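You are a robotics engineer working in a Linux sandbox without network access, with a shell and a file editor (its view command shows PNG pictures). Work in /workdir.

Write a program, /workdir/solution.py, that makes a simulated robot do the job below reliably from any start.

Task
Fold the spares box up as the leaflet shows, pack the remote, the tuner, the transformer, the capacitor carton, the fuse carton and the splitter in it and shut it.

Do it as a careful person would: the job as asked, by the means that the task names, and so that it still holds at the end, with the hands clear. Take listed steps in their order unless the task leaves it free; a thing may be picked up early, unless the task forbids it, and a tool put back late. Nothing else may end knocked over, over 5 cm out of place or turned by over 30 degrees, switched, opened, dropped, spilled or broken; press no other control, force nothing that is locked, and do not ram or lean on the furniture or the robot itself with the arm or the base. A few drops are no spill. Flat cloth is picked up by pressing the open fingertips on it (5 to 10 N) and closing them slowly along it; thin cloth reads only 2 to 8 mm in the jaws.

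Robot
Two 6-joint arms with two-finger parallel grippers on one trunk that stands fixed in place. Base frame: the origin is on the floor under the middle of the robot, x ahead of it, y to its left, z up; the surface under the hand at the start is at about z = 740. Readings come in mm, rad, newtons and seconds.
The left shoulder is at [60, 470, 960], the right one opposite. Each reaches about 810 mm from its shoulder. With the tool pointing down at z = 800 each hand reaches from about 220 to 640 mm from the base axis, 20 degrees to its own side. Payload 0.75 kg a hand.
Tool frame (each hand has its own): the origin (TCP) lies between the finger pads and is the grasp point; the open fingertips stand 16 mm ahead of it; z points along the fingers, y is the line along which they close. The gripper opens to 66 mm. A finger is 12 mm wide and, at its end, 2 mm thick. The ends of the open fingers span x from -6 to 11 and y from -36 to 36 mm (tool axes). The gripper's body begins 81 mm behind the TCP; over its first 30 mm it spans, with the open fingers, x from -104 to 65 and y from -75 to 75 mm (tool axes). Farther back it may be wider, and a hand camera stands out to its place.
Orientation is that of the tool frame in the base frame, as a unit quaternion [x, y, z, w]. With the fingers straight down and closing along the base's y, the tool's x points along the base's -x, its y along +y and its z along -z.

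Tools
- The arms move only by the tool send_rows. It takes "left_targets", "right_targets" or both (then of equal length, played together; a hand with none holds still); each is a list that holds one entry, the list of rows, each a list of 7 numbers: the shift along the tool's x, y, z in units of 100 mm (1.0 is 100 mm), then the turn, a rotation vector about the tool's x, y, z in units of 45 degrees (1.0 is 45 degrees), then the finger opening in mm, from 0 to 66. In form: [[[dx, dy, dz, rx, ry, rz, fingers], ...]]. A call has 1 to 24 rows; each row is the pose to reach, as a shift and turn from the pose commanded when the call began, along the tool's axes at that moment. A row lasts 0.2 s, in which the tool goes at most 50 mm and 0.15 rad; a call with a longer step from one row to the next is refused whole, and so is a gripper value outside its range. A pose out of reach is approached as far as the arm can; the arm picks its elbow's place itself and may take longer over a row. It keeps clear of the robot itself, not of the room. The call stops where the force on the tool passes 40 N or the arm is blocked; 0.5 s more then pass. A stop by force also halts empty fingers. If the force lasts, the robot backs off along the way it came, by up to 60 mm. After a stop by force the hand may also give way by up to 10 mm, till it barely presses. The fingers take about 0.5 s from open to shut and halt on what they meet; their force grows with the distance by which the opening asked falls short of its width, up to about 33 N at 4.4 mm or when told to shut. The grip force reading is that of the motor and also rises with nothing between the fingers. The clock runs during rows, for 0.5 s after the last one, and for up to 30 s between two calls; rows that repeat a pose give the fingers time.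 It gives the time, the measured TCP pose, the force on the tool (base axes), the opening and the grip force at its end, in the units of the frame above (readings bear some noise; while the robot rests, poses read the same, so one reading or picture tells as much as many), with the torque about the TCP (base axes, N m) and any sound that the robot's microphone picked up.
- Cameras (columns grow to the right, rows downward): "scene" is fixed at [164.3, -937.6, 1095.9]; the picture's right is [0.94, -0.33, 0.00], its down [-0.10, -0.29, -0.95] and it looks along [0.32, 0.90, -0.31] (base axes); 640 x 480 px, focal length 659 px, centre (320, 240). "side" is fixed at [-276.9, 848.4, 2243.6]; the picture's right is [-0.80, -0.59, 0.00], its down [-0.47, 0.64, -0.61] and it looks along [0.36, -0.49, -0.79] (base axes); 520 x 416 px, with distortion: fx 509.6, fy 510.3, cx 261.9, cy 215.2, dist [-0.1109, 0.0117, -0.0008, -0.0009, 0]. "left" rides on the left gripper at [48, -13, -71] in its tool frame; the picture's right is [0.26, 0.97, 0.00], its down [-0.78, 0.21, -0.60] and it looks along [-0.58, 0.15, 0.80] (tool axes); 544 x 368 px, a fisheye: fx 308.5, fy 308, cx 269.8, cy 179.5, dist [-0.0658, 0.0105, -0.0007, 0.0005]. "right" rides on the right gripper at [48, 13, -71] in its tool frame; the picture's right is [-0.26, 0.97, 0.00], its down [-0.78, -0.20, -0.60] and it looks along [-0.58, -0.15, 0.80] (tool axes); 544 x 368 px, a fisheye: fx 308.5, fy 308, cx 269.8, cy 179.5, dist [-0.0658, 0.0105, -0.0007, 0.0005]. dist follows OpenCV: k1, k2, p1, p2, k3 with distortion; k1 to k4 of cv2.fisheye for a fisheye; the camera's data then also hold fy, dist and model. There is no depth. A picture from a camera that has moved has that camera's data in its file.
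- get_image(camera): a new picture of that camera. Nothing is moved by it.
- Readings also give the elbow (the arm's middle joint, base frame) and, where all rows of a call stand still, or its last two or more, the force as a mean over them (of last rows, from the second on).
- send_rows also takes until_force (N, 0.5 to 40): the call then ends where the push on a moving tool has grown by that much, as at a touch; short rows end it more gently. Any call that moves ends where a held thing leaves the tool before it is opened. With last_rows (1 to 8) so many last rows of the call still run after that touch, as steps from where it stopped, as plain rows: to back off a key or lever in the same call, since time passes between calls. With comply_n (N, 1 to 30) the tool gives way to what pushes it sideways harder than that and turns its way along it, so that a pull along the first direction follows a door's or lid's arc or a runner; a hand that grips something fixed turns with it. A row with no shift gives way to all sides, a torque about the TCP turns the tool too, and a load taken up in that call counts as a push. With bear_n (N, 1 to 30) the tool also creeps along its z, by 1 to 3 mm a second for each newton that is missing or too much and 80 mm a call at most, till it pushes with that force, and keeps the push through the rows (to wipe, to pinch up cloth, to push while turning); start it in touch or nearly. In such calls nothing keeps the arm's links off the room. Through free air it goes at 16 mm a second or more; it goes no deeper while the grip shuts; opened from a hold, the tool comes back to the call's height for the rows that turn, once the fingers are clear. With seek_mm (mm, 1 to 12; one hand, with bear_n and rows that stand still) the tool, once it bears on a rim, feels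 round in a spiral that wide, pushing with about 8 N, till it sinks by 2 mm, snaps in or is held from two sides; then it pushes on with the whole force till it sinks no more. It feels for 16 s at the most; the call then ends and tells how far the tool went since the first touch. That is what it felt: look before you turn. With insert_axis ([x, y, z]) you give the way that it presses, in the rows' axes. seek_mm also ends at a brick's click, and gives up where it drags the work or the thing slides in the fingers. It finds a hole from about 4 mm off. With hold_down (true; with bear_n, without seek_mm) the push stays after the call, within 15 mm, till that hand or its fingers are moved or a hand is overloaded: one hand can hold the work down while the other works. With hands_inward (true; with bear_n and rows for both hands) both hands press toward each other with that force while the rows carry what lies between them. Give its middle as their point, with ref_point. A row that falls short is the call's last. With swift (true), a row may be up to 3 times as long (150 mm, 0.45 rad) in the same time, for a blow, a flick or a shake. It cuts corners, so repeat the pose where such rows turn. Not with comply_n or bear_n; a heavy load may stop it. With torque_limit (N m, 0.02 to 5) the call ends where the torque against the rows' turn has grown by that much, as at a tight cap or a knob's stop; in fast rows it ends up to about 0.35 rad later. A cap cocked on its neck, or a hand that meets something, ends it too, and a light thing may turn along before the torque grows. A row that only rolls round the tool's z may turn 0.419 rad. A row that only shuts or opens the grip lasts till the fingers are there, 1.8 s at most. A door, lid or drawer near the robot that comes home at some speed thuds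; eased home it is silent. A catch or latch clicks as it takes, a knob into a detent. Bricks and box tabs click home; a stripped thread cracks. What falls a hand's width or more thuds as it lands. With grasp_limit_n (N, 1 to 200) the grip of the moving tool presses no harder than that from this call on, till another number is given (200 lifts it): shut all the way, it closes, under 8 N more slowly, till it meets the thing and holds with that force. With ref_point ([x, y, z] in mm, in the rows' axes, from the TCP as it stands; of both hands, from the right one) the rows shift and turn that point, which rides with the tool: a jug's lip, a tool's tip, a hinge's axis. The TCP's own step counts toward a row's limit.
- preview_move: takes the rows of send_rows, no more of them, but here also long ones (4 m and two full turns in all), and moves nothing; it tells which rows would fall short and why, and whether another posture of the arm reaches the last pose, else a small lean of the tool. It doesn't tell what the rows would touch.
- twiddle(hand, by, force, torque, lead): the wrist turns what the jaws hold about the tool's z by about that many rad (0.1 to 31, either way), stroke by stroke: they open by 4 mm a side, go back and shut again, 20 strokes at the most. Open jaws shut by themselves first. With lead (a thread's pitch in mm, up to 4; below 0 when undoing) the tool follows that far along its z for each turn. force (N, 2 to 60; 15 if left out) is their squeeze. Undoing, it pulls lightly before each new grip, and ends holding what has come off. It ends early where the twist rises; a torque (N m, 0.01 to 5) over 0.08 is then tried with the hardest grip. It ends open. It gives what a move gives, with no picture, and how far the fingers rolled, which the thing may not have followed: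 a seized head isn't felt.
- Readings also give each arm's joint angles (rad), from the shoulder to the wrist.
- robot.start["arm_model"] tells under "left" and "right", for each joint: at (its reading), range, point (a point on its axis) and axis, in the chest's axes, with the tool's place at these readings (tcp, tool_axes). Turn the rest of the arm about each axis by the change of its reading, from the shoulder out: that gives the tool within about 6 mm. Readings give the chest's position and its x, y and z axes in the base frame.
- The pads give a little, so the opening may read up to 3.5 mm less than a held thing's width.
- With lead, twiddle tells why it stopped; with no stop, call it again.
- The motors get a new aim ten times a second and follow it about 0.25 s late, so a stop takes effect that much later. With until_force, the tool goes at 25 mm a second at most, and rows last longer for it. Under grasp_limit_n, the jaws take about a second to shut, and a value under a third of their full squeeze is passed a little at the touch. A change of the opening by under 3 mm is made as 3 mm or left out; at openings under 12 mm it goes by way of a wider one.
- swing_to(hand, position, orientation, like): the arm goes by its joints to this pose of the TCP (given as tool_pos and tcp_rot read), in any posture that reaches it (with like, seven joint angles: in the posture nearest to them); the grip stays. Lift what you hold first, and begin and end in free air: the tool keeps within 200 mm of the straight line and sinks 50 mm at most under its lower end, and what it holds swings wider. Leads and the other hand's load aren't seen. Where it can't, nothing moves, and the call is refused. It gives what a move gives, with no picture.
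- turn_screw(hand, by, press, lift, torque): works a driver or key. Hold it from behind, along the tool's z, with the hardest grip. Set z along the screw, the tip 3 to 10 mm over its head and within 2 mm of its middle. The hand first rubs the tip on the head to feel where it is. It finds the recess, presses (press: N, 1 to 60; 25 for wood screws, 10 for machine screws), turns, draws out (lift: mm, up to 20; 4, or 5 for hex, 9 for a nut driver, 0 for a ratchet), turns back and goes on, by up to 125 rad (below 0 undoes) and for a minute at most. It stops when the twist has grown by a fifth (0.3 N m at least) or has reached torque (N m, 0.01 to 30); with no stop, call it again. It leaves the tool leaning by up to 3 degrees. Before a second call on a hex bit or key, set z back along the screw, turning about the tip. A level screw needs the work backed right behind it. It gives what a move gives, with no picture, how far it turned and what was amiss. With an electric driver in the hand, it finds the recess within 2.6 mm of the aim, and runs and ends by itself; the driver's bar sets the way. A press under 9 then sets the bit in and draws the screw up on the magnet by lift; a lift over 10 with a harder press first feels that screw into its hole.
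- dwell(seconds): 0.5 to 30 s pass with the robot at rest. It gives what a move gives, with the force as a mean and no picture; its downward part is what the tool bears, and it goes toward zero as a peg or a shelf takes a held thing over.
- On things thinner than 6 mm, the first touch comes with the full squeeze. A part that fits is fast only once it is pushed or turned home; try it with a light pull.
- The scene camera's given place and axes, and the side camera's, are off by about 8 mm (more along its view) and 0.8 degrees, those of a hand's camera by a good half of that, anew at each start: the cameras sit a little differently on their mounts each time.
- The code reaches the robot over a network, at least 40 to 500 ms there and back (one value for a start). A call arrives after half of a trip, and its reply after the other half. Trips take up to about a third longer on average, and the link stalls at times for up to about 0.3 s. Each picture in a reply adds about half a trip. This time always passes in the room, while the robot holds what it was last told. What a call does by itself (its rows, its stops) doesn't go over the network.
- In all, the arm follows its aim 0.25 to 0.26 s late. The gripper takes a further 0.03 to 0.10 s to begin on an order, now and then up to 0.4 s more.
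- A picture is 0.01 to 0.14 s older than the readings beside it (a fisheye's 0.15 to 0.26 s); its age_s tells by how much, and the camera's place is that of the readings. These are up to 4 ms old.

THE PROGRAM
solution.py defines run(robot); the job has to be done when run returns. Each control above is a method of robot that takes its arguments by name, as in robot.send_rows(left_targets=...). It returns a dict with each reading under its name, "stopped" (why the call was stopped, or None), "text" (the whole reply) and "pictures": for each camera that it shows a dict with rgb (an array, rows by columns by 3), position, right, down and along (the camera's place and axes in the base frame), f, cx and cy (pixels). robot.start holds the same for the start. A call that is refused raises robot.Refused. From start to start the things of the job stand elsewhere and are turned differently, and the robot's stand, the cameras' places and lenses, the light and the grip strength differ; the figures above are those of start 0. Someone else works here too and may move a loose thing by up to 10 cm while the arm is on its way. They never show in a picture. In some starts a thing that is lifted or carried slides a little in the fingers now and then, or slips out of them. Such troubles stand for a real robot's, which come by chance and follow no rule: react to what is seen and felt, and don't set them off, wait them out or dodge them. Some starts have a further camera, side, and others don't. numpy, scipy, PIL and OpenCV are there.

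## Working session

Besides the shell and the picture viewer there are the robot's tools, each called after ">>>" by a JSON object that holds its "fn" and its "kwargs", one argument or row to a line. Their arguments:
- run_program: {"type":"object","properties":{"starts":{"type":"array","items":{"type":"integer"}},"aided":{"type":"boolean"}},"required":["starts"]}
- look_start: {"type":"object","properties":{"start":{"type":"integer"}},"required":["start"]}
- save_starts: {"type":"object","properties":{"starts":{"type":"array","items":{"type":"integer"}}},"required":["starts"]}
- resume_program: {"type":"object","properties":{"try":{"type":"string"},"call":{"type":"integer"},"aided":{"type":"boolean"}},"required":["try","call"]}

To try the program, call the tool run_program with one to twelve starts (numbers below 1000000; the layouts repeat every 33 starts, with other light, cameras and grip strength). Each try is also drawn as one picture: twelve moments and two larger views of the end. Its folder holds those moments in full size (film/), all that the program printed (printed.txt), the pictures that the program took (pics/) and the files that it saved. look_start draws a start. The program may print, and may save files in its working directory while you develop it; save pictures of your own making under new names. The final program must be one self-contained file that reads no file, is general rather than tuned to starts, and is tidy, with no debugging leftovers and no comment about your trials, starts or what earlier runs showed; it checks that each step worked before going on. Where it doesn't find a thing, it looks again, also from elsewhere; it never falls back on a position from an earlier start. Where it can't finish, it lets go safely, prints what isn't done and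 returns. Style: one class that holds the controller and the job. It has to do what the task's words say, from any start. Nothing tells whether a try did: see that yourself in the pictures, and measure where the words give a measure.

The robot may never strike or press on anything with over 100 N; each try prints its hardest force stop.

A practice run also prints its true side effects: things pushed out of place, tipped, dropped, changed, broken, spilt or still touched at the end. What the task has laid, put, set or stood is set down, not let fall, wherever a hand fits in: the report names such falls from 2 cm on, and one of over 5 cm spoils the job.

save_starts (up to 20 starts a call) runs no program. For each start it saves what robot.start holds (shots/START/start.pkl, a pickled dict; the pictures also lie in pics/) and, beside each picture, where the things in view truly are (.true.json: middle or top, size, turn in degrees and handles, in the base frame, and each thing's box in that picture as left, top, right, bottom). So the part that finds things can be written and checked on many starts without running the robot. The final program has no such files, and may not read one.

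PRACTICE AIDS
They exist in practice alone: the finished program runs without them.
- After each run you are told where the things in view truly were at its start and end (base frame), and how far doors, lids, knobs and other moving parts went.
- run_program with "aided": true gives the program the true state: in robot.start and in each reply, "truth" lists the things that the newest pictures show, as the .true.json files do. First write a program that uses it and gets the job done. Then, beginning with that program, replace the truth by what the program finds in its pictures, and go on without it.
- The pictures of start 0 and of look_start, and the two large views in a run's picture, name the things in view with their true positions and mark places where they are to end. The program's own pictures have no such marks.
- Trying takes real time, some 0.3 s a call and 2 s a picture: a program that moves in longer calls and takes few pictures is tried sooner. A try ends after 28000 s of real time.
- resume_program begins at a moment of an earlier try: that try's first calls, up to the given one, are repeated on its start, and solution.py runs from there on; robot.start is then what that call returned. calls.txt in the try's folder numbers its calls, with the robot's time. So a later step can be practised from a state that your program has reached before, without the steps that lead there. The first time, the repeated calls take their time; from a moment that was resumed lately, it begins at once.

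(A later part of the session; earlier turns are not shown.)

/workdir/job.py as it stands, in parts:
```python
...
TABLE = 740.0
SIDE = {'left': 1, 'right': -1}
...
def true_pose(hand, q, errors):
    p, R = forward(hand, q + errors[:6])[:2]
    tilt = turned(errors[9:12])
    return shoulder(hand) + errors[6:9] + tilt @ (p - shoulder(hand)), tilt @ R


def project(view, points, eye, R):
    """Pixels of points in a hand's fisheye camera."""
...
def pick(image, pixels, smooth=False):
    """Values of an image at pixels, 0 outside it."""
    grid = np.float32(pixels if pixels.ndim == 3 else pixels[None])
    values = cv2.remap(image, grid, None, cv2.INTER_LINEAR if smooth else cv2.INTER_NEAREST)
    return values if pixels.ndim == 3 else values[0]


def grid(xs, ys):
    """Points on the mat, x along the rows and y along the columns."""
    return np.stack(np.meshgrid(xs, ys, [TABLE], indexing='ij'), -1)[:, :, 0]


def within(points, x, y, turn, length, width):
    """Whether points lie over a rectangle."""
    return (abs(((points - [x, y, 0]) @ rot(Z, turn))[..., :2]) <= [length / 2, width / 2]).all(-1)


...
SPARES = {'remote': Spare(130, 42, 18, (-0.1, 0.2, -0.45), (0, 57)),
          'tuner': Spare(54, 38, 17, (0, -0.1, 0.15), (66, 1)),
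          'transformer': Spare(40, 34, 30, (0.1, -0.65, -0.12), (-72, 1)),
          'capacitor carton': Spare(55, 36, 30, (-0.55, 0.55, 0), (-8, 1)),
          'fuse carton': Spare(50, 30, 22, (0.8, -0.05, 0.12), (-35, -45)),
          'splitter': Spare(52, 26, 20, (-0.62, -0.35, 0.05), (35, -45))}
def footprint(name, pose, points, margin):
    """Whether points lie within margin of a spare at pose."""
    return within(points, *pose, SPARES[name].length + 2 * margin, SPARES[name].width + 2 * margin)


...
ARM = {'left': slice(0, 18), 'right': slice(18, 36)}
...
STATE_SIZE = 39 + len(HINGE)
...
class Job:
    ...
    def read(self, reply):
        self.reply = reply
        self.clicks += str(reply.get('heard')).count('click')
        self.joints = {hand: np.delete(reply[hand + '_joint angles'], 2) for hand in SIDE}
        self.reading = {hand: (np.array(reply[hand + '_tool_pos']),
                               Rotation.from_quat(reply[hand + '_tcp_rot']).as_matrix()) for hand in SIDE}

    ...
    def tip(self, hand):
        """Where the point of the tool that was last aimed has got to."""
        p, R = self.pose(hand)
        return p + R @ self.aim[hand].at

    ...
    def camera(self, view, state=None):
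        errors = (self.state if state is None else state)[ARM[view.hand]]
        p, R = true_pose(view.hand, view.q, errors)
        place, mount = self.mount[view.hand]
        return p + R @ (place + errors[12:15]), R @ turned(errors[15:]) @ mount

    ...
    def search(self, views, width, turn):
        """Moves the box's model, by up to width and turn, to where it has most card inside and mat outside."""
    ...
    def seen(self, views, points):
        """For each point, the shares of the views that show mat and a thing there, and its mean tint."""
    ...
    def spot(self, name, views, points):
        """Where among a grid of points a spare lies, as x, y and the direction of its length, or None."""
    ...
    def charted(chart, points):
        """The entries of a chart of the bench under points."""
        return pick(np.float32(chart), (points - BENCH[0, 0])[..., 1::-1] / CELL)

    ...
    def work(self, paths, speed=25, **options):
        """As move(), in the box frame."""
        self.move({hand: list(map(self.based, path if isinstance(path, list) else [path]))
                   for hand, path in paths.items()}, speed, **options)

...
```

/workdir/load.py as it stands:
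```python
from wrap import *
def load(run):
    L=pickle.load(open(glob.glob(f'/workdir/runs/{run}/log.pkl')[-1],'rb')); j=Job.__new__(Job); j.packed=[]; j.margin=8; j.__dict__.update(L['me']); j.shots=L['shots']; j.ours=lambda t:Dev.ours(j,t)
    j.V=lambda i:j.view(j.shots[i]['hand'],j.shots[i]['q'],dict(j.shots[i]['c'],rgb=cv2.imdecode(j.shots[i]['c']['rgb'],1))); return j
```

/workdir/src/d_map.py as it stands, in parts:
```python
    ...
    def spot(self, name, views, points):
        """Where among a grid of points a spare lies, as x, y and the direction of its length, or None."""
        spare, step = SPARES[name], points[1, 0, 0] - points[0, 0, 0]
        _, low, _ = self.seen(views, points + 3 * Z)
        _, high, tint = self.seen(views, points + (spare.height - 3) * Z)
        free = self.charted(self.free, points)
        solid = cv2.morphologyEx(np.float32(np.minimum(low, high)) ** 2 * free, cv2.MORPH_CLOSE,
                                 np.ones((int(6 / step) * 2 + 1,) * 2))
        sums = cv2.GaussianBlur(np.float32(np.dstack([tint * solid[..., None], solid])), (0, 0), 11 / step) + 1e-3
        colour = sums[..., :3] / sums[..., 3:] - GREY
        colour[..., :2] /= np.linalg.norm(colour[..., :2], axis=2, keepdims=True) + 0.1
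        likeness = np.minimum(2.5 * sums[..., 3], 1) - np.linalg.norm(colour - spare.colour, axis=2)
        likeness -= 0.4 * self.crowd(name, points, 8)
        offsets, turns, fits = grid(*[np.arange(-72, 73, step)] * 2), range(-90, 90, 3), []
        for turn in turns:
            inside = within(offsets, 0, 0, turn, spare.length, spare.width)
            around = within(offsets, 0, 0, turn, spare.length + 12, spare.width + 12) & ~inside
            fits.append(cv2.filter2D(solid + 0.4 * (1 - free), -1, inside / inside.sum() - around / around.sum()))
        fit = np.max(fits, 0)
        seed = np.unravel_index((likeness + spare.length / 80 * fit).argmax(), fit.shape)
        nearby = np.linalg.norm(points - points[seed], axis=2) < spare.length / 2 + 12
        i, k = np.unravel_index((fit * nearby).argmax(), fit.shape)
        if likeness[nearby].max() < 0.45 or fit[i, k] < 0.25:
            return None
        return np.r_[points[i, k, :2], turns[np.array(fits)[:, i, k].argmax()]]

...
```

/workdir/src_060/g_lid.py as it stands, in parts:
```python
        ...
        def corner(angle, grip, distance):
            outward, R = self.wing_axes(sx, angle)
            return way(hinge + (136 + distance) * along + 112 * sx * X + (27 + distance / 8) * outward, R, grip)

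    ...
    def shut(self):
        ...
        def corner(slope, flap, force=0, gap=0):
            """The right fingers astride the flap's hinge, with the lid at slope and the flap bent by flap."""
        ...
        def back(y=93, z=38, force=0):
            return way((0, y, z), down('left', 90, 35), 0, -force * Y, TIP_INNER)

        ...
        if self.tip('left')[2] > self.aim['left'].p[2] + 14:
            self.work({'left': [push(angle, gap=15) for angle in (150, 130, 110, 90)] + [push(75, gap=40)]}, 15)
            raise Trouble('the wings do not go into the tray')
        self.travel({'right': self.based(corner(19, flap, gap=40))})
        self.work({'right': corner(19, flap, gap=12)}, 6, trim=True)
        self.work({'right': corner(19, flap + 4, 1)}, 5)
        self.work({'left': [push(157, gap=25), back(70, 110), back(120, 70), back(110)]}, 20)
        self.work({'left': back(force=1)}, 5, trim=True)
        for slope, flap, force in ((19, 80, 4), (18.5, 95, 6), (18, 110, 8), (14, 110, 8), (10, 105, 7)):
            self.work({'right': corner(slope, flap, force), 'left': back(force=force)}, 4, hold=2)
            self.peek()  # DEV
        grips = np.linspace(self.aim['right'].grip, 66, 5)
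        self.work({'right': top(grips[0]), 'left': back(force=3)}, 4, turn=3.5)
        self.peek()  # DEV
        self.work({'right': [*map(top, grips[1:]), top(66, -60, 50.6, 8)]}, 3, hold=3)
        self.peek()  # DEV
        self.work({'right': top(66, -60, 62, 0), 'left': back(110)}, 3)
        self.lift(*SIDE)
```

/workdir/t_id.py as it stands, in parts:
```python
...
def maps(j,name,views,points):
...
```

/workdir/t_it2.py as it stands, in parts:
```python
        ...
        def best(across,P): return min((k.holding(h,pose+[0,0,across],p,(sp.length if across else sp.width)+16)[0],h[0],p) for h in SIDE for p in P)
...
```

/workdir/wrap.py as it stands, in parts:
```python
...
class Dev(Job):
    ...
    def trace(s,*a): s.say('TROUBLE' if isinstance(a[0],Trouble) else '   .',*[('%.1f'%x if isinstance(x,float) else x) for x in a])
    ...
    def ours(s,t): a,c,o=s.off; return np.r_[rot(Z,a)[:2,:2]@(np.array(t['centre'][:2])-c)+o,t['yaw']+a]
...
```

```bash
cd /workdir; for d in runs/061_*; do r=$(basename $d); echo "== $r"; ./lg $r | grep -E "TROUBLE|FAILED|FINISHED|!!" | cut -c1-170; ./lg $r | grep LOOK | awk '{k=""; for(i=3;i<=NF;i++){ if($i ~ /^0\.[0-9][0-9]$/) break; k=k" "$i}; c[k]++} END{for(k in c) if(c[k]>2) printf "%s:%d;",k,c[k]; print ""}'; done; ./lg 061_start44 | sed -n '/KEPT pack the splitter/,$p' | head -90
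```

```text
== 061_start22
322 !! heard: click, click
405 !! stopped in row 12 (left hand): the held thing left the tool; the commanded pose is now the measured one stopped in row 12 (left hand): the held thing left the tool
454 !! stopped in row 13 (left hand): the held thing left the tool; the commanded pose is now the measured one stopped in row 13 (left hand): the held thing left the tool
536 TROUBLE the tuner is not in the fingers
561 TROUBLE the tuner is not in the fingers
759 FINISHED
 fold the far side:3; raise the lid:4; fold the near side:3; pack the tuner:3;
== 061_start26
308 !! heard: click, click
391 !! stopped in row 13 (left hand): the held thing left the tool; the commanded pose is now the measured one stopped in row 13 (left hand): the held thing left the tool
440 !! stopped in row 16 (left hand): the held thing left the tool; the commanded pose is now the measured one stopped in row 16 (left hand): the held thing left the tool
441 !! stopped in row 4 (left hand): the held thing left the tool; the commanded pose is now the measured one stopped in row 4 (left hand): the held thing left the tool; 
698 FINISHED
 fold the far side:3; raise the lid:4; fold the near side:4;
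== 061_start37
344 !! heard: click, click
476 !! stopped in row 10 (left hand): the held thing left the tool; the commanded pose is now the measured one stopped in row 10 (left hand): the held thing left the tool
530 !! stopped in row 7 (left hand): the held thing left the tool; the commanded pose is now the measured one heard: thud stopped in row 7 (left hand): the held thing lef
530 TROUBLE stopped in row 7 (left hand): the held thing left the tool; the commanded pose is now the measured one
759 FINISHED
 fold the far side:3; raise the lid:4; fold the near side:3;
== 061_start39
330 !! heard: click, click
414 !! stopped in row 12 (left hand): the held thing left the tool; the commanded pose is now the measured one stopped in row 12 (left hand): the held thing left the tool
463 !! stopped in row 20 (left hand): the held thing left the tool; the commanded pose is now the measured one stopped in row 20 (left hand): the held thing left the tool
723 FINISHED
 fold the far side:3; raise the lid:4; fold the near side:3;
== 061_start40
315 !! heard: click, click
399 !! stopped in row 12 (left hand): the held thing left the tool; the commanded pose is now the measured one stopped in row 12 (left hand): the held thing left the tool
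448 !! stopped in row 10 (left hand): the held thing left the tool; the commanded pose is now the measured one stopped in row 10 (left hand): the held thing left the tool
532 TROUBLE the tuner is not in the fingers
732 FINISHED
 fold the far side:3; raise the lid:4; fold the near side:3;
== 061_start41
341 !! heard: click, click
414 !! stopped in row 16 (left hand): the held thing left the tool; the commanded pose is now the measured one stopped in row 16 (left hand): the held thing left the tool
463 !! stopped in row 20 (left hand): the held thing left the tool; the commanded pose is now the measured one stopped in row 20 (left hand): the held thing left the tool
701 !! stopped in row 4 (right hand): the held thing left the tool; the commanded pose is now the measured one stopped in row 4 (right hand): the held thing left the tool
723 FINISHED
 fold the far side:3; raise the lid:3; fold the near side:4;
== 061_start42
388 !! heard: click, click
509 !! stopped in row 13 (left hand): the held thing left the tool; the commanded pose is now the measured one stopped in row 13 (left hand): the held thing left the tool
769 FINISHED
 fold the far side:3; raise the lid:3; fold the near side:5;
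== 061_start43
397 !! heard: click, click
529 !! stopped in row 10 (left hand): the held thing left the tool; the commanded pose is now the measured one stopped in row 10 (left hand): the held thing left the tool
787 FINISHED
 fold the far side:3; raise the lid:4; square the sides:3; fold the near side:4;
== 061_start44
388 !! heard: click, click
461 !! stopped in row 13 (left hand): the held thing left the tool; the commanded pose is now the measured one stopped in row 13 (left hand): the held thing left the tool
462 !! stopped in row 9 (left hand): the held thing left the tool; the commanded pose is now the measured one stopped in row 9 (left hand): the held thing left the tool; 
511 !! stopped in row 12 (left hand): the held thing left the tool; the commanded pose is now the measured one stopped in row 12 (left hand): the held thing left the tool
771 TROUBLE the wings do not go into the tray
794 TROUBLE the wings do not go into the tray
801 TROUBLE the lid does not stay as folded
801 FAILED shut the lid the lid does not stay as folded
 fold the far side:4; raise the lid:3; fold the near side:5; shut the lid:4;
== 061_start48
74 TROUBLE the remote is not in the fingers
378 !! heard: click, click
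461 !! stopped in row 13 (left hand): the held thing left the tool; the commanded pose is now the measured one stopped in row 13 (left hand): the held thing left the tool
462 !! stopped in row 1 (left hand): the held thing left the tool; the commanded pose is now the measured one stopped in row 1 (left hand): the held thing left the tool; 
511 !! stopped in row 13 (left hand): the held thing left the tool; the commanded pose is now the measured one stopped in row 13 (left hand): the held thing left the tool
771 FINISHED
 fold the far side:3; raise the lid:4; fold the near side:4;
== 061_start50
382 !! heard: click, click
466 !! stopped in row 10 (left hand): the held thing left the tool; the commanded pose is now the measured one stopped in row 10 (left hand): the held thing left the tool
515 !! stopped in row 10 (left hand): the held thing left the tool; the commanded pose is now the measured one stopped in row 10 (left hand): the held thing left the tool
628 TROUBLE the transformer is not in the fingers
778 !! stopped in row 3 (right hand): the held thing left the tool; the commanded pose is now the measured one stopped in row 3 (right hand): the held thing left the tool
798 FINISHED
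 fold the far side:3; raise the lid:4; fold the near side:4;
== 061_start52
387 !! heard: click, click
470 !! stopped in row 10 (left hand): the held thing left the tool; the commanded pose is now the measured one stopped in row 10 (left hand): the held thing left the tool
519 !! stopped in row 9 (left hand): the held thing left the tool; the commanded pose is now the measured one stopped in row 9 (left hand): the held thing left the tool; 
760 !! stopped in row 3 (right hand): the held thing left the tool; the commanded pose is now the measured one stopped in row 3 (right hand): the held thing left the tool
780 FINISHED
 fold the far side:3; raise the lid:4; fold the near side:6;
735 KEPT pack the splitter t=1295
736 m l (-1,355,164) e(-1,0,1) g0
737 m l (-2,237,150) e(-2,2,0) g0
739 m l (-3,3,89) e(-3,-6,3) g0
740 peek fW=90 Wt=78 iW=101 bW=90 lid=69 flap=57 nw=91 fw=94
741 m r (0,-87,134) e(0,1,0) g35
742 m r (0,-79,109) e(0,-1,1) g35
743 m r (0,-73,94) e(0,0,-2) g35
744 m l (3,108,39) e(3,-2,1) g0
745 m l (6,95,39) e(6,2,1) g0
746 m r (0,-69,92) e(0,0,-1) g35 l (5,90,39) e(5,-3,1) g0
747 peek fW=90 Wt=78 iW=101 bW=90 lid=70 flap=88 nbe=90 fbe=90
748 m r (0,-64,87) e(0,1,-3) g33 l (4,89,39) e(4,-4,1) g0
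749 peek fW=90 Wt=78 iW=101 bW=90 lid=71 flap=108 nbe=90 fbe=90
750 m r (0,-60,85) e(0,1,-3) g28 l (5,89,39) e(5,-4,1) g0
751 peek fW=90 Wt=78 iW=101 bW=90 lid=72 flap=126 nbe=90 fbe=90
752 m r (-1,-60,76) e(-1,4,-1) g28 l (3,88,39) e(3,-5,1) g0
753 peek fW=90 Wt=78 iW=101 bW=90 lid=75 flap=129 nbe=90 fbe=90
754 m r (-2,-60,66) e(-2,7,0) g30 l (-2,84,39) e(-2,-9,1) g0
755 peek fW=90 Wt=78 iW=101 bW=90 lid=78 flap=135 nbe=90 fbe=90
756 m r (-1,-43,91) e(-1,12,16) g38 l (-4,85,37) e(-4,-8,-1) g0
757 peek fW=90 Wt=78 iW=101 bW=85 lid=76 flap=126 nbe=89 fbe=89
758 m r (-1,-53,55) e(-1,7,4) g65
759 peek fW=90 Wt=78 iW=101 bW=90 lid=87 flap=21 nbe=90 ffe=90
760 m r (0,-56,63) e(0,4,1) g65 l (-6,103,40) e(-6,-7,2) g0
761 m l (-7,103,91) e(-7,-7,1) g0 r (0,-57,91) e(0,3,1) g65
763 m l (-30,226,290) e(-5,-4,0) g66 r (-28,-188,288) e(-3,2,-2) g65
766 LOOK shut the lid 0.62 (395,-45,-2) err [0.1 1.9 -0.2] Wt=78/83 *bW=87/51 *lid=49/48 *flap=50/55 nfe=90/84 ffe=90/83
767 m l (1,126,302) e(1,2,-2) g0
768 m l (-1,47,187) e(-1,2,0) g0
769 m l (7,4,106) e(7,-5,20) g0
770 peek bW=66 lid=60 flap=50 ns=89 nbe=100 nw=89 fbe=101 fw=93
771 m l (1,181,184) e(1,-3,-1) g0
771 TROUBLE the wings do not go into the tray
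772 m l (2,178,182) e(0,-2,-2) g12 r (-22,-178,292) e(0,0,0) g65
773 m l (0,179,221) e(-1,-2,-3) g12 r (-22,-177,333) e(0,1,0) g65
775 m l (-24,231,292) e(1,1,2) g66 r (-23,-190,292) e(2,0,2) g65
778 LOOK shut the lid 0.70 (402,-114,-5) err [-1.7 0.5 -0.4] Wt=78/83 *bW=52/53 *lid=52/51 *flap=50/50 nfe=90/84 fbe=89/83
779 m r (-2,-92,88) e(-2,-3,-2) g39
780 m r (0,-91,37) e(0,-3,0) g39
781 m r (2,-89,24) e(2,-1,0) g39
782 m r (1,-90,22) e(1,-1,-2) g8
783 m r (1,-92,22) e(-1,-3,-2) g8
784 m r (-1,-88,23) e(-1,0,-1) g40
785 m r (-3,-86,89) e(-3,2,-1) g40
786 m l (-26,228,289) e(-1,-2,-1) g66 r (-28,-189,288) e(-3,1,-2) g66
789 LOOK shut the lid 0.59 (397,-35,0) err [-0.9 1.1 -0.2] Wt=78/83 nfe=90/84
790 m l (0,114,305) e(0,3,1) g0
791 m l (3,38,182) e(3,3,0) g0
792 m l (7,1,109) e(7,-8,24) g0
793 peek bW=66 lid=60 flap=51 ns=89 nbe=102 nw=88 fbe=103 fw=90
794 m l (-3,181,185) e(-3,-3,1) g0
794 TROUBLE the wings do not go into the tray
795 m l (-4,179,186) e(-1,-1,1) g12 r (-27,-185,293) e(0,0,0) g66
796 m l (-5,179,224) e(-2,-1,-2) g12 r (-27,-183,332) e(1,1,0) g66
798 m l (-24,229,292) e(1,-1,2) g66 r (-26,-190,291) e(-1,0,1) g66
801 LOOK shut the lid 0.71 (405,-103,-2) err [-0.8 1.5 -0.2] Wt=78/83 *bW=52/53 *lid=52/51 *flap=51/49 nfe=90/84 ffe=90/84 fbe=89/83
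801 TROUBLE the lid does not stay as folded
801 FAILED shut the lid the lid does not stay as folded
```

```bash
cd /workdir; cat > ls2 <<'E'
#!/usr/bin/env python3
import sys,re,glob
for d in sorted(sum([glob.glob('runs/'+a) for a in sys.argv[1:]],[])):
    try: t=open(d+'/log.txt').read()
    except: continue
    if 'KEPT pack the splitter' not in t and 'after [\'pack the splitter' not in t: continue
    t=re.split(r"KEPT pack the splitter|after \['pack the splitter",t)[1]; o=[]; last=''
    for l in t.split('\n'):
        if ' m ' in l: last=l
        if ' peek ' in l:
            g=lambda k:(re.search(r' %s=(-?\d+)'%k,l) or [0,'?'])[1]
            r=re.search(r'r \S+ e\((-?\d+),(-?\d+),(-?\d+)\) g(\d+)',last); L=re.search(r'l \S+ e\((-?\d+),(-?\d+),(-?\d+)\)',last)
            o.append('%s/%s'%(g('lid'),g('flap'))+('(%s,%s,g%s|%s)'%(r[2],r[3],r[4],L[2]) if r and L else ''))
        if 'LOOK' in l: o.append('bW'+(re.search(r'bW=(\S+)',l) or [0,'?'])[1]); break
    print(d[5:].replace('start',''),*o)
E
chmod +x ls2; ./ls2 '061*' '060*' '057*'; ./lg 061_start44 | grep -E "LOOK (fold the flap|pack the spl)"
```

```text
057_10 67/58 71/82(1,-2,g35|0) 72/97(1,-2,g35|-1) 73/118(1,-3,g28|-1) 76/120(2,-2,g28|-2) 80/118(3,-1,g31|-2) 80/96(1,-1,g30|-5) 92/89 bW90/90
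057_11 68/57 70/83(0,-1,g35|-1) 71/100(0,-3,g33|-1) 73/118(0,-3,g30|-2) 77/122(1,-1,g30|-2) 79/121(3,-2,g30|-4) 79/96(0,-1,g32|-6) 92/89 bW90/89
057_15 70/57 70/83(0,0,g35|0) 71/101(1,-2,g33|-1) 72/120(1,-2,g30|-2) 74/124(4,-1,g29|-3) 78/124(4,1,g30|-3) 79/96(0,-1,g33|-6) 91/89 bW90/89
057_17 68/58 71/84(-1,-1,g35|-2) 72/102(-1,-2,g33|-3) 73/120(0,-2,g30|-3) 75/124(2,-1,g29|-5) 79/125(4,0,g30|-5) 80/96(-1,-1,g34|-8) 92/89 bW88/86
057_18 69/58 71/85(0,-1,g35|-2) 72/104(0,-4,g33|-3) 72/125(1,-3,g29|-6) 75/128(3,-1,g29|-6) 79/128(4,0,g30|-6) 81/94(-2,-1,g33|-9) 92/89 bW88/87
057_28 68/57 70/82(0,-1,g35|-1) 71/102(1,-2,g33|-2) 76/114(0,-4,g30|-2) 79/121(2,-2,g30|-2) 81/121(3,-2,g30|-3) 80/96(0,-1,g30|-5) 92/89 bW90/89
057_31 69/58 70/84(0,-1,g35|-1) 71/100(0,0,g33|-2) 72/120(1,-1,g28|-2) 76/125(2,-1,g28|-3) 78/129(4,0,g30|-7) 79/101(1,2,g35|-8) 92/89 bW90/89
057_4 67/57 71/80(0,-1,g35|-1) 71/98(0,-1,g33|-1) 75/113(1,-2,g31|-1) 78/119(3,-1,g31|-1) 81/119(4,0,g31|-2) 79/96(3,0,g30|-3) 91/89 bW90/89
057_6 69/57 71/84(1,0,g35|-1) 72/99(-1,-3,g33|-2) 74/113(-1,-3,g28|-2) 78/117(1,-3,g28|-2) 80/116(2,-1,g32|-3) 84/93(-2,-3,g31|-3) ?/87 bW88/88
057_7 70/58 70/84(2,0,g35|0) 71/102(1,-2,g33|-2) 73/124(1,-2,g28|-3) 77/126(2,-1,g28|-3) 78/127(5,1,g31|-6) 79/103(3,3,g36|-8) 92/89 bW88/88
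057_8 67/57 70/88(2,0,g35|-2) 71/106(3,0,g33|-2) 71/125(3,-1,g30|-4) 74/129(6,1,g30|-4) 78/129(7,2,g30|-5) 78/100(2,2,g36|-8) 92/89 bW88/87
057_9 67/58 71/80(-1,-2,g35|0) 71/96(1,-2,g35|-1) 72/114(0,-2,g29|-1) 76/116(0,-1,g29|-1) 80/117(2,0,g29|-2) 80/96(-1,-1,g32|-5) 91/89 bW90/88
060_23 66/58 72/83(0,-4,g35|-1) 73/98(0,-4,g33|-1) 74/112(-1,-4,g29|-1) 77/118(2,-2,g29|-1) 81/115(2,-1,g32|-2) 80/96(1,-2,g31|-5) 92/89 bW90/89
060_24 68/58 71/82(0,-2,g35|-1) 73/98(-1,-3,g33|-1) 74/120(-1,-3,g30|-2) 75/127(3,-2,g29|-4) 79/127(4,-1,g30|-5) 80/96(-1,-1,g33|-8) 92/89 bW88/86
060_25 68/58 70/85(0,0,g35|-3) 72/102(-1,-2,g32|-3) 73/122(0,-2,g30|-4) 74/130(4,0,g29|-5) 78/131(6,1,g30|-7) 79/105(2,3,g37|-8) 92/89 bW87/88
060_29 bW?
060_30 bW?
060_32 69/57 70/84(0,-2,g35|-1) 71/100(0,-2,g32|-2) 72/125(1,-3,g29|-4) 75/126(3,-1,g29|-5) 78/126(4,0,g30|-5) 80/95(0,-1,g34|-7) 92/89 bW90/89
061_22 69/57 70/82(0,-2,g35|-1) 71/99(1,-2,g33|-1) 72/121(2,-3,g30|-2) 76/122(2,-2,g30|-3) 79/122(3,-1,g30|-4) 80/96(-1,-2,g31|-7) 92/89 bW90/90
061_26 68/57 70/86(2,1,g35|-1) 71/103(2,1,g33|-2) 72/125(3,0,g28|-2) 76/126(4,2,g28|-3) 77/128(6,3,g30|-6) 79/98(2,3,g35|-7) 92/89 bW88/87
061_37 68/58 71/80(0,0,g35|0) 72/96(1,0,g35|-1) 73/114(0,-2,g29|-1) 77/119(2,-1,g29|-3) 81/119(3,-1,g29|-3) 80/96(1,0,g29|-5) 92/89 bW88/88
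061_39 68/57 71/82(1,0,g35|0) 72/99(1,-1,g33|-1) 72/117(2,-1,g30|-1) 76/121(2,-1,g30|-2) 79/121(4,1,g30|-2) 80/96(1,1,g30|-5) 92/89 bW90/90
061_40 69/57 71/82(0,-3,g35|-2) 73/100(0,-3,g35|-2) 73/120(1,-4,g30|-3) 77/121(1,-4,g30|-3) 80/121(2,-1,g29|-4) 80/96(-1,-2,g32|-6) 92/89 bW90/89
061_41 71/57 70/82(-1,-2,g35|-2) 75/94(-1,-4,g33|-1) 74/116(0,-4,g30|-2) 78/118(1,-2,g29|-2) 81/119(2,-2,g29|-3) 80/96(0,-3,g32|-4) 92/89 bW89/88
061_42 68/57 70/82(1,-1,g35|0) 71/100(1,-2,g33|-1) 72/118(1,-1,g28|-1) 76/120(2,1,g28|-2) 80/118(3,2,g32|-2) 79/96(1,0,g32|-6) 92/89 bW90/88
061_43 68/58 71/82(0,0,g35|-1) 71/101(0,0,g32|-2) 72/122(2,1,g29|-4) 75/124(4,0,g29|-4) 78/125(5,2,g30|-4) 79/96(1,1,g32|-6) 92/89 bW90/89
061_44 69/57 70/88(0,-1,g35|-3) 71/108(1,-3,g33|-4) 72/126(1,-3,g28|-4) 75/129(4,-1,g28|-5) 78/135(7,0,g30|-9) 76/126(12,16,g38|-8) 87/21 bW87/51
061_48 68/58 70/84(1,0,g35|-1) 70/101(1,-1,g32|-2) 72/121(1,-2,g31|-3) 75/125(4,0,g31|-3) 77/124(5,2,g31|-4) 78/96(0,1,g33|-7) 91/89 bW90/90
061_50 69/56 70/80(-1,0,g35|-1) 71/97(0,-1,g33|-1) 75/117(2,-3,g29|0) 77/122(3,-3,g29|-2) 80/121(4,-2,g30|-3) 80/95(0,-2,g32|-5) 92/89 bW88/87
061_52 67/57 70/80(0,-2,g35|-1) 71/100(0,-3,g33|-2) 75/113(-1,-6,g28|-2) 77/118(1,-3,g28|-2) 80/116(2,-2,g32|-4) 80/96(1,-2,g31|-5) 92/89 bW90/89
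534 LOOK fold the flap 0.68 (395,-33,0) err [-0.4 0.5 -0.4] Wt=78/83 flap=-6/-0 nfe=90/84 fw=94/90
548 LOOK fold the flap 0.61 (395,-29,-1) err [0.8 1.4 0.4] fW=90/85 Wt=78/83 *flap=58/61 nfe=90/84 fbe=88/83
734 LOOK pack the splitter 0.63 (395,-34,-1) err [0.6 0.5 -0.1] Wt=78/83 nfe=90/84
```

```bash
cd /workdir; for x in "22 536" "22 561" "40 532" "48 74" "50 628" "37 530"; do set -- $x; echo "== $1"; ./lg 061_start$1 | awk -v n=$2 '$1>=n-13 && $1<=n+22' | grep -v "l (.*r (" | awk -v n=$2 '$1<=n || /SEEN|LOOK|covered/' | cut -c1-120; done
```

```text
== 22
523 m l (-26,230,290) e(-1,0,0) g66
524 m l (-11,372,220) e(1,-1,0) g66
525 m r (-24,-188,291) e(2,2,1) g65
526 m r (-16,-306,219) e(1,1,-1) g65
527 m r (-16,-306,219) e(1,1,-1) g65
528 m r (207,-282,152) e(-1,6,2) g65
530 SEEN tuner (596,-326,72) err (-12,6,84) True
530 . tuner 1.8 right
531 m r (223,-289,66) e(4,6,2) g59
532 m r (220,-290,42) e(1,5,0) g59
533 m r (219,-293,31) e(0,2,2) g59
534 m r (220,-293,18) e(1,2,2) g59
535 m r (222,-293,15) e(3,2,11) g58
536 m r (221,-294,18) e(2,1,3) g0
536 TROUBLE the tuner is not in the fingers
543 LOOK pack the tuner 0.74 (374,-32,0) err [-1. 1.6 0.8] Wt=78/84 flap=58/62
543 . covered 0.0
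551 SEEN tuner (624,-333,-15) err (0,4,-1) False
555 SEEN tuner (612,-333,72) err (-12,4,86) True
== 22
548 m r (-19,-304,222) e(-3,4,2) g66
549 m r (212,-316,151) e(-2,2,1) g66
551 SEEN tuner (624,-333,-15) err (0,4,-1) False
551 . tuner 1.5 right
552 m r (214,-317,150) e(-1,1,0) g66
553 m r (223,-295,153) e(-1,1,3) g66
555 SEEN tuner (612,-333,72) err (-12,4,86) True
555 . tuner 1.9 right
556 m r (236,-299,66) e(0,4,2) g60
557 m r (235,-301,46) e(-1,2,4) g60
558 m r (236,-301,29) e(-1,2,0) g60
559 m r (235,-301,16) e(-1,2,0) g59
560 m r (238,-300,16) e(2,3,12) g58
561 m r (237,-301,16) e(1,2,0) g0
561 TROUBLE the tuner is not in the fingers
568 LOOK pack the tuner 0.76 (374,-32,0) err [-1.4 0.8 0.9] Wt=78/84
568 . covered 0.0
576 SEEN tuner (635,-331,-21) err (0,7,-2) True
== 40
519 m l (-22,228,290) e(2,-2,0) g66
520 m l (-14,368,220) e(-3,-1,0) g66
521 m r (-23,-190,291) e(1,1,1) g66
522 m r (-4,-309,221) e(-1,2,1) g66
523 m r (-4,-309,221) e(-1,2,1) g66
524 m r (130,-258,151) e(-2,4,1) g66
526 SEEN tuner (518,-292,-12) err (5,0,3) True
526 . tuner 1.4 right
527 m r (154,-256,65) e(0,5,1) g60
528 m r (155,-256,44) e(1,5,2) g60
529 m r (153,-261,27) e(-1,0,-2) g60
530 m r (154,-261,15) e(-1,1,-1) g60
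531 m r (153,-261,4) e(-1,0,0) g60
532 m r (153,-261,3) e(-2,0,-1) g0
532 TROUBLE the tuner is not in the fingers
539 LOOK pack the tuner 0.74 (367,-29,-1) err [-0.9 1. -0.5] Wt=79/84 flap=57/62
539 . covered 0.0
547 SEEN tuner (526,-204,-15) err (0,4,1) False
551 SEEN tuner (532,-210,-15) err (6,-2,1) True
== 48
61 m l (-168,551,298) e(2,0,8) g66
62 m l (-132,510,224) e(-1,-1,4) g66
63 m r (74,-204,284) e(0,0,-3) g66
64 m r (79,-137,214) e(-2,-1,-6) g66
65 m l (-130,509,224) e(1,-1,4) g66
66 m l (-129,468,154) e(0,-2,4) g66
68 SEEN remote (350,276,87) err (3,-1,89) True
68 . remote 1.5 left
69 m l (-120,443,70) e(1,-3,6) g66
70 m l (-120,443,48) e(0,-3,6) g66
71 m l (-121,444,28) e(0,-3,-1) g66
72 m l (-121,444,14) e(0,-3,-2) g66
73 m l (-121,444,2) e(-1,-2,-2) g66
74 m l (-122,444,2) e(-2,-3,-2) g0
74 TROUBLE the remote is not in the fingers
85 SEEN remote (442,256,-87) err (1,-1,86) False
89 SEEN remote (444,256,-84) err (3,-1,89) True
== 50
615 m l (-26,229,289) e(-1,-2,-1) g66
616 m l (-8,370,221) e(-1,-2,1) g66
617 m r (-25,-190,290) e(1,0,0) g66
618 m r (-13,-305,219) e(-1,3,-1) g66
619 m l (-8,371,222) e(-1,-1,2) g66
620 m l (-16,360,220) e(0,0,1) g66
622 SEEN transformer (378,328,-3) err (5,-1,-3) True
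622 . transformer 1.4 left
623 m l (8,358,65) e(-3,-2,1) g55
624 m l (10,358,44) e(-1,-2,2) g55
625 m l (11,361,29) e(0,1,0) g55
626 m l (12,360,16) e(1,0,0) g55
627 m l (12,360,3) e(1,0,-1) g55
628 m l (11,361,2) e(0,1,-2) g0
628 TROUBLE the transformer is not in the fingers
635 LOOK pack the transformer 0.75 (370,-32,0) err [-0.1 0.6 0.3] fW=90/85 Wt=78/83
635 . covered 0.0
643 SEEN transformer (450,308,-3) err (2,0,-4) False
647 SEEN transformer (450,308,48) err (2,0,47) True
== 37
517 m r (-27,-193,290) e(0,-2,0) g66
518 m r (-25,-308,220) e(0,1,0) g66
519 m l (-28,371,219) e(-1,-1,-1) g65
520 m l (133,456,150) e(-1,-3,0) g65
522 SEEN remote (546,416,-21) err (-1,-1,-89) True
522 . remote 1.2 left
523 m l (158,447,65) e(-1,-1,1) g65
524 m l (160,447,44) e(1,-2,2) g65
525 m l (159,448,29) e(0,0,0) g65
526 m l (158,448,15) e(-1,0,-1) g65
527 m l (157,448,2) e(-2,0,-2) g65
528 m l (157,448,1) e(-2,0,-3) g40
529 m l (159,447,38) e(0,-1,-1) g40
530 !! stopped in row 7 (left hand): the held thing left the tool; the commanded pose is now the measured one heard: thu
530 TROUBLE stopped in row 7 (left hand): the held thing left the tool; the commanded pose is now the measured one
537 LOOK pack the remote 0.70 (386,-32,0) err [-0.2 0. 0.5]
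537 . covered 0.0
546 SEEN remote (546,416,-21) err (-3,2,90) True
```

```bash
cd /workdir; cat > t_id5.py <<'E'
from load import *
from t_id import maps
ims=[]
for run,n,k in eval(sys.argv[1]):
    j=load(run); i=[i for i,s in enumerate(j.shots) if s['n']==n][0]; sh=j.shots[i]; j.state=sh['state'].copy(); v=j.V(i); im=v.lens['rgb'].copy(); t=j.ours(sh['truth'][k])
    j.packed=[]; j.spares={}
    G=grid(*(x+np.arange(-150,151,2) for x in t[:2])); m=maps(j,k,[v],G); p=j.spot(k,[v],G); print(run,t.round(),p)
    s=cv2.resize(np.float32(m['solid'])[37:114,37:114],(368,368),interpolation=0); fr=cv2.resize(j.charted(j.free,G)[37:114,37:114],(368,368),interpolation=0)
    top=cv2.resize(pick(im,project(v,G+(SPARES[k].height-3)*Z,*j.camera(v)),True)[37:114,37:114],(368,368))
    ims.append(np.hstack([im,top,np.uint8(np.dstack([s,s,np.maximum(s,.5*(1-fr))])*255)]))
cv2.imwrite('v/a.png',np.vstack(ims)[...,::-1])
E
python t_id5.py "[('061_start22',530,'tuner'),('061_start22',555,'tuner'),('061_start50',647,'transformer')]"
```

```text
061_start22 [ 608. -332.  -12.] [ 596.1 -326.1   72. ]
061_start22 [ 624. -337.  -14.] [ 612.1 -332.9   72. ]
061_start50 [448. 308.   1.] [449.7 305.8  81. ]
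```

View /workdir/v/a.png

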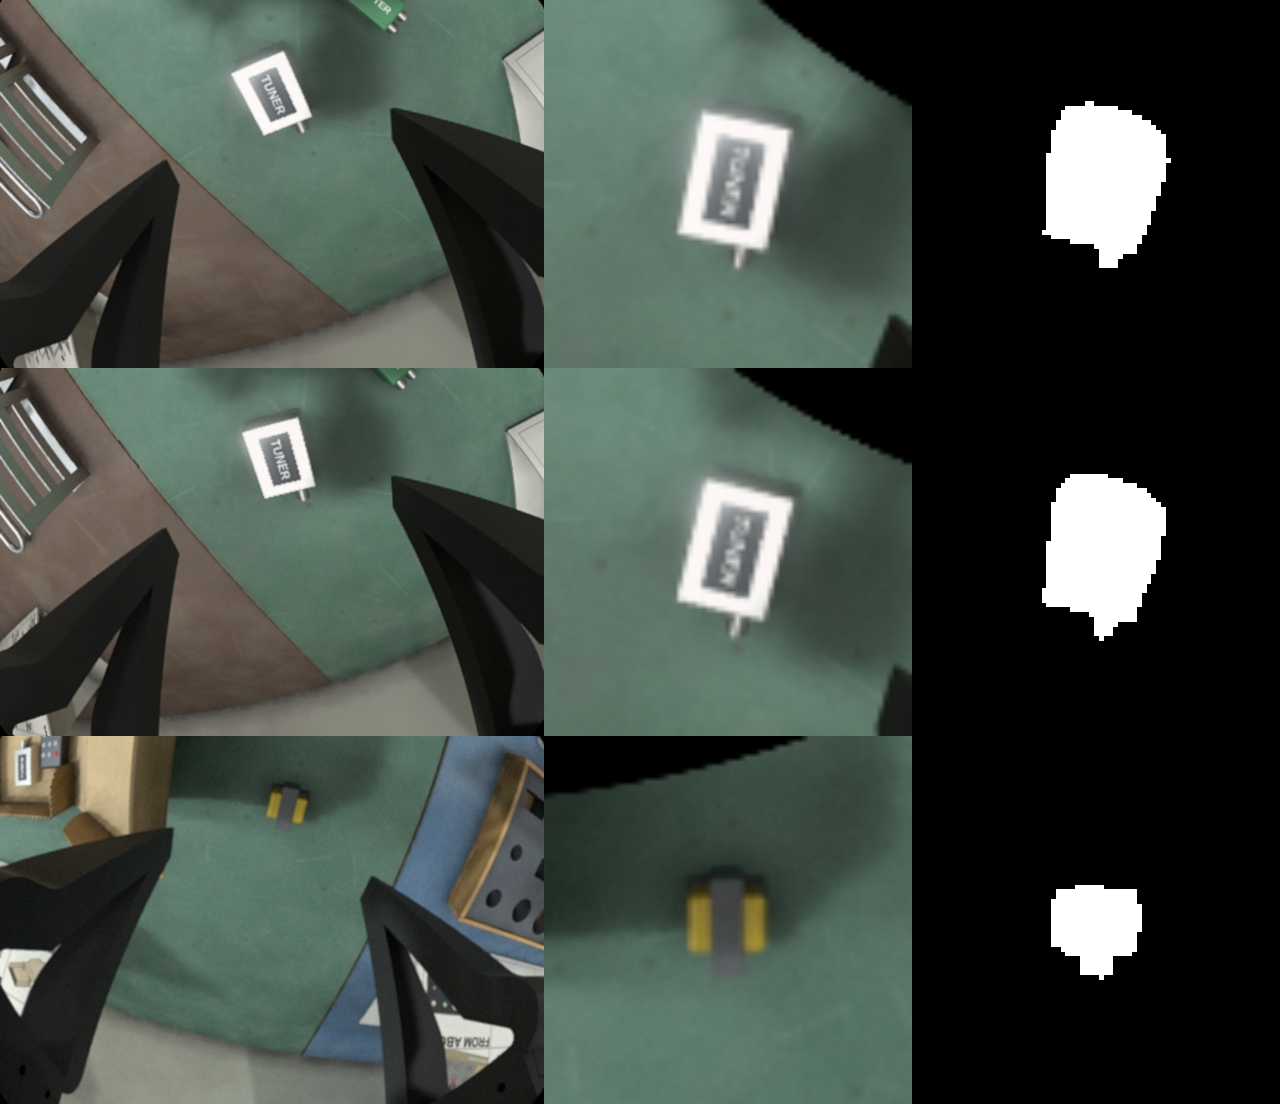

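```bash
cd /workdir; cat > t_id6.py <<'E'
# cache solid and edge maps round the true place of each close-up
from load import *
from multiprocessing import Pool
cv2.setNumThreads(1)
def one(run):
    try: j=load(run)
    except Exception as e: return []
    if getattr(j,'off',None) is None or len(j.shots)<19 or len(j.shots[18]['state'])!=STATE_SIZE: return []
    out=[]
    for i,sh in enumerate(j.shots):
        if i<18 or sum(s['n']==sh['n'] for s in j.shots)>1: continue
        j.state=sh['state'].copy(); p,R=true_pose(sh['hand'],sh['q'],j.state[ARM[sh['hand']]])
        if p[2]>TABLE+195: continue
        c=p[:2]-25*R[:2,0]; near=[(np.hypot(*(j.ours(sh['truth'][k])[:2]-c)),k) for k in SPARES if k in sh['truth']]
        if not near or min(near)[0]>25: continue
        k=min(near)[1]; t=j.ours(sh['truth'][k])+[0,0,90*(k=='remote')]; v=j.V(i); sp=SPARES[k]
        if abs(sh['truth'][k]['centre'][2]-TABLE-sp.height/2)>4: continue
        G=grid(*(x+np.arange(-110,111,2) for x in c)); _,low,_=j.seen([v],G+3*Z); _,high,_=j.seen([v],G+(sp.height-3)*Z); free=j.charted(j.free,G)
        solid=cv2.morphologyEx(np.float32(np.minimum(low,high))**2*free,cv2.MORPH_CLOSE,np.ones((7,7)))+.4*(1-free)
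        px=project(v,G+sp.height*Z,*j.camera(v))
        out.append(dict(run=run,n=sh['n'],k=k,t=t,G=G,solid=np.float32(solid),sharp=pick(v.sharp,px,True),rgb=pick(v.lens['rgb'],px,True)))
    return out
if __name__=='__main__':
    runs=[os.path.basename(r) for r in sorted(glob.glob('runs/05[27]_*')+glob.glob('runs/06*_*')) if os.path.exists(r+'/log.pkl')]
    with Pool(2) as p: D=sum(p.map(one,runs),[])
    pickle.dump(D,open('id6.pkl','wb')); print(len(D))
E
python t_id6.py; cat > t_id7.py <<'E'
from job import *
import pickle,sys
from functools import lru_cache
D=pickle.load(open('id6.pkl','rb')); O=grid(*[np.arange(-76,77,2)]*2)
@lru_cache(None)
def K(k,turn,g,ring):
    sp=SPARES[k]; i=within(O,0,0,turn,sp.length+g,sp.width+g); a=within(O,0,0,turn,sp.length+g+ring,sp.width+g+ring)&~i
    return i/i.sum()-a/a.sum()
def est(d,gs,ring):
    near=np.linalg.norm(d['G'][...,:2]-d['t'][:2],axis=2)<25; best=[]
    for turn in range(-90,90,3):
        for g in gs:
            s=cv2.filter2D(d['solid'],-1,K(d['k'],turn,g,ring))[near]; best.append((s.max(),*d['G'][near][s.argmax(),:2],turn))
    return np.array(max(best)[1:])
for gs,ring in (((0,),12),((0,8),12),((4,),12),((2,8),16)):
    E={k:[] for k in SPARES}
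    for d in D:
        e=est(d,gs,ring)-d['t']; E[d['k']].append((np.hypot(*e[:2]),abs((e[2]+90)%180-90)))
    print(gs,ring,*['%s xy%.1f/%.0f a%.0f/%.0f/%.0f'%(k[:3],np.mean(np.array(e)[:,0]),np.max(np.array(e)[:,0]),*np.percentile(np.array(e)[:,1],[50,90,100])) for k,e in E.items()],sep=' | ')
E
time python t_id7.py
```

```text
321
(0,) | 12 | rem xy2.9/25 a1/2/69 | tun xy5.6/13 a2/4/84 | tra xy3.2/8 a5/13/21 | cap xy2.8/8 a1/4/10 | fus xy3.3/21 a3/5/27 | spl xy3.7/13 a2/3/33
(0, 8) | 12 | rem xy3.0/25 a1/2/69 | tun xy4.5/9 a2/4/6 | tra xy3.2/8 a5/13/21 | cap xy2.6/8 a3/6/10 | fus xy3.1/21 a2/5/27 | spl xy3.7/13 a2/3/33
(4,) | 12 | rem xy3.4/25 a1/2/69 | tun xy4.2/9 a2/3/6 | tra xy3.1/8 a12/40/87 | cap xy2.7/5 a1/2/5 | fus xy2.8/14 a1/3/66 | spl xy3.3/9 a2/6/8
(2, 8) | 16 | rem xy3.1/25 a1/2/69 | tun xy4.6/9 a1/3/4 | tra xy3.0/7 a6/19/78 | cap xy2.7/6 a1/2/10 | fus xy2.9/11 a1/3/60 | spl xy3.4/9 a1/4/7
real	2m17.948s
user	2m17.957s
sys	0m0.124s
```

```bash
cd /workdir; cat > t_id8.py <<'E'
exec(open('t_id7.py').read().split('for gs,ring in')[0])
from multiprocessing import Pool
cv2.setNumThreads(1)
def f(a):
    gs,ring=a; E={k:[] for k in SPARES}; bad=[]
    for i,d in enumerate(D):
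        e=est(d,gs,ring)-d['t']; E[d['k']].append((np.hypot(*e[:2]),abs((e[2]+90)%180-90)))
        if E[d['k']][-1][1]>20 or E[d['k']][-1][0]>12: bad.append((i,d['run'],d['k'][:3],*[int(x) for x in E[d['k']][-1]]))
    return ' | '.join([str(a)]+['%s xy%.1f/%.0f a%.0f/%.0f/%.0f'%(k[:3],np.mean(np.array(e)[:,0]),np.max(np.array(e)[:,0]),*np.percentile(np.array(e)[:,1],[50,90,100])) for k,e in E.items()])+'\n   '+str(bad)
with Pool(2) as p: print(*p.map(f,[((0,4,8),12),((0,6),16)]),sep='\n')
E
python t_id8.py
```

```text
((0, 4, 8), 12) | rem xy3.0/25 a1/2/69 | tun xy4.6/9 a1/3/3 | tra xy3.2/8 a5/13/21 | cap xy2.8/8 a1/2/10 | fus xy3.1/21 a1/3/27 | spl xy3.7/13 a2/3/33
   [(32, '052_start26', 'tra', 2, 21), (184, '060_start26', 'rem', 24, 68), (185, '060_start26', 'rem', 14, 0), (187, '060_start27', 'fus', 20, 26), (198, '060_start27', 'spl', 13, 33)]
((0, 6), 16) | rem xy3.2/25 a1/2/69 | tun xy4.7/9 a1/4/6 | tra xy3.2/8 a5/11/21 | cap xy2.8/8 a1/3/10 | fus xy3.2/23 a1/4/66 | spl xy3.6/13 a2/3/33
   [(32, '052_start26', 'tra', 2, 21), (184, '060_start26', 'rem', 24, 68), (185, '060_start26', 'rem', 24, 0), (187, '060_start27', 'fus', 23, 66), (198, '060_start27', 'spl', 13, 33)]
```

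```bash
cd /workdir; python - <<'E'
def sub(f,a,b):
    s=open(f).read(); assert s.count(a)==1,(f,a,s.count(a)); open(f,'w').write(s.replace(a,b))
sub('src/d_map.py','''        offsets, turns, fits = grid(*[np.arange(-72, 73, step)] * 2), range(-90, 90, 3), []
        for turn in turns:
            inside = within(offsets, 0, 0, turn, spare.length, spare.width)
            around = within(offsets, 0, 0, turn, spare.length + 12, spare.width + 12) & ~inside
''','''        offsets, shapes, fits = grid(*[np.arange(-76, 77, step)] * 2), list(product(range(-90, 90, 3), (0, 2, 4))), []
        for turn, glare in shapes:
            inside = footprint(name, (0, 0, turn), offsets, glare)
            around = footprint(name, (0, 0, turn), offsets, glare + 6) & ~inside
''')
sub('src/d_map.py','''turns[np.array(fits)[:, i, k].argmax()]]''','''shapes[np.array(fits)[:, i, k].argmax()][0]]''')
sub('src/g_lid.py','''        for slope, flap, force in ((19, 80, 4), (18.5, 95, 6), (18, 110, 8), (14, 110, 8), (10, 105, 7)):
            self.work({'right': corner(slope, flap, force), 'left': back(force=force)}, 4, hold=2)
''','''        ease = 0
        for slope, flap, force in ((19, 80, 4), (18.5, 95, 6), (18, 110, 8), (14, 110, 8), (10, 105, 7)):
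            self.work({'right': corner(slope, flap, force - ease), 'left': back(force=force - ease)}, 4, hold=2)
            overrun = sum(s * (self.aim[hand].p - self.tip(hand))[1] for hand, s in SIDE.items())
            ease = np.clip(ease + 0.35 * (overrun - 2), 0, 4)
            self.trace(overrun, ease)  # DEV
''')
E
./build; python chk.py; python t_id3.py; for r in 060_start25 057_start8 061_start26 061_start52 061_start44; do grep "KEPT pack the splitter" runs/$r/log.txt; done
```

```text
undefined grip top
undefined force top
undefined attrs {'peek', 'trace'}
unused ['__init__']
long []
survey 276 [2.9 6.1 8.2]
close 348 [ 3.   6.  14.7]
   060_start24 remote 19 14
   060_start26 remote 80 999
   060_start26 remote 93 14
   060_start27 fuse carton 19 999
   060_start27 splitter 102 999
   060_start27 splitter 113 999
   060_start27 splitter 126 999
   060_start27 splitter 139 999
   060_start29 transformer 83 30
   060_start29 transformer 84 30
   060_start29 transformer 86 193
   060_start29 transformer 87 32
748 KEPT pack the splitter t=1371
718 KEPT pack the splitter t=1236
664 KEPT pack the splitter t=1066
745 KEPT pack the splitter t=1307
735 KEPT pack the splitter t=1295
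```

>>> {"fn": "resume_program", "kwargs": {
  "try": "061_start44",
  "call": 735,
  "aided": true
}}

```text
start 44: the program crashed; ended at 1296 s after 0 calls; force stops 0; side effects: none; picture: runs/062_start44/film.png
truly, at the start (base frame, mm): spares box middle [457.0, -110.0, 741.0], turned -4.0 degrees; remote middle [326.0, 356.0, 749.0], turned 148.0 degrees; spares box inside top [458.0, -108.0, 743.0], turned -4.0 degrees; tuner middle [534.0, -455.0, 748.0], turned -18.0 degrees; transformer middle [470.0, 296.0, 756.0], turned -148.0 degrees; capacitor carton middle [512.0, -356.0, 755.0], turned 43.0 degrees; fuse carton middle [337.0, -362.0, 751.0], turned 148.0 degrees; splitter middle [431.0, -486.0, 750.0], turned 86.0 degrees; spares box left back ear middle [325.0, 14.0, 741.0], turned to 0.0 degrees (shut 90.0, open 0.0); spares box left lid wing middle [342.0, 128.0, 741.0], turned to 0.0 degrees (shut 90.0, open 0.0); spares box left side middle [317.0, -101.0, 741.0], turned to 0.0 degrees (shut 90.0, open 0.0); spares box inner wall middle [446.0, -279.0, 741.0], turned to 0.0 degrees (shut 90.0, open 0.0); spares box back wall middle [465.0, 6.0, 741.0], turned to -0.0 degrees (shut 90.0, open 0.0); spares box wall top middle [448.0, -253.0, 741.0], turned to -0.0 degrees (shut 90.0, open 0.0); spares box lid middle [472.0, 116.0, 741.0], turned to 0.0 degrees (shut 90.0, open 0.0); spares box front wall middle [450.0, -225.0, 741.0], turned to -0.0 degrees (shut 90.0, open 0.0)
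truly, at the end (base frame, mm): spares box middle [390.0, -32.0, 741.0], turned -1.0 degrees; remote middle [391.0, 31.0, 752.0], turned 89.0 degrees; spares box inside top [390.0, -30.0, 743.0], turned -1.0 degrees; tuner middle [461.0, -31.0, 751.0], turned -1.0 degrees; transformer middle [312.0, -27.0, 759.0], turned 174.0 degrees; capacitor carton middle [384.0, -26.0, 758.0], turned -1.0 degrees; fuse carton middle [353.0, -79.0, 754.0], turned 180.0 degrees; splitter middle [424.0, -81.0, 753.0], turned 0.0 degrees; spares box lid flap middle [394.0, 238.0, 890.0], turned to 57.4 degrees (shut 90.0, open 0.0); spares box left lid wing middle [282.0, 162.0, 837.0], turned to 91.4 degrees (shut 90.0, open 0.0); spares box lid middle [393.0, 169.0, 820.0], turned to -0.8 degrees (shut 90.0, open 0.0); spares box right lid wing middle [504.0, 159.0, 837.0], turned to 94.5 degrees (shut 90.0, open 0.0); spares box wall top middle [389.0, -120.0, 790.0], turned to 78.3 degrees (shut 90.0, open 0.0); spares box front wall middle [389.0, -124.0, 766.0], turned to 89.5 degrees (shut 90.0, open 0.0); spares box inner wall middle [389.0, -116.0, 767.0], turned to 100.7 degrees (shut 90.0, open 0.0); spares box left front ear middle [301.0, -119.0, 766.0], turned to 89.6 degrees (shut 90.0, open 0.0)
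truly, parts that move: spares box left back ear turns from 90 (shut) to 0 (open) degrees: 0 at the start, -44 to 154.9 on the way, 88.5 at the end; spares box left lid wing turns from 90 (shut) to 0 (open) degrees: 0 at the start, 0 to 153.9 on the way, 91.4 at the end; spares box left side turns from 90 (shut) to 0 (open) degrees: 0 at the start, 0 to 150.6 on the way, 89.1 at the end; spares box inner wall turns from 90 (shut) to 0 (open) degrees: 0 at the start, 0 to 108.6 on the way, 100.7 at the end; spares box back wall turns from 90 (shut) to 0 (open) degrees: -0 at the start, -0.1 to 90.5 on the way, 36.4 at the end; spares box wall top turns from 90 (shut) to 0 (open) degrees: -0 at the start, -0.2 to 91.1 on the way, 78.3 at the end; spares box lid turns from 90 (shut) to 0 (open) degrees: 0 at the start, -5.5 to 12.8 on the way, -0.8 at the end; spares box front wall turns from 90 (shut) to 0 (open) degrees: -0 at the start, -0 to 90.8 on the way, 89.5 at the end
Traceback (most recent call last):
  File "solution.py", line 4, in run
    d=Dev(robot); d.TRUE_HINGES=False
  File "/workdir/wrap.py", line 30, in __init__
    s.read(robot.start); d=min(L,key=lambda d:round(sum(abs(d['joints'][h]-s.joints[h]).sum() for h in SIDE),2))
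    ~~~~~~^^^^^^^^^^^^^
  File "/workdir/job.py", line 346, in read
    self.clicks += str(reply.get('heard')).count('click')
    ^^^^^^^^^^^
AttributeError: 'Dev' object has no attribute 'clicks'
```

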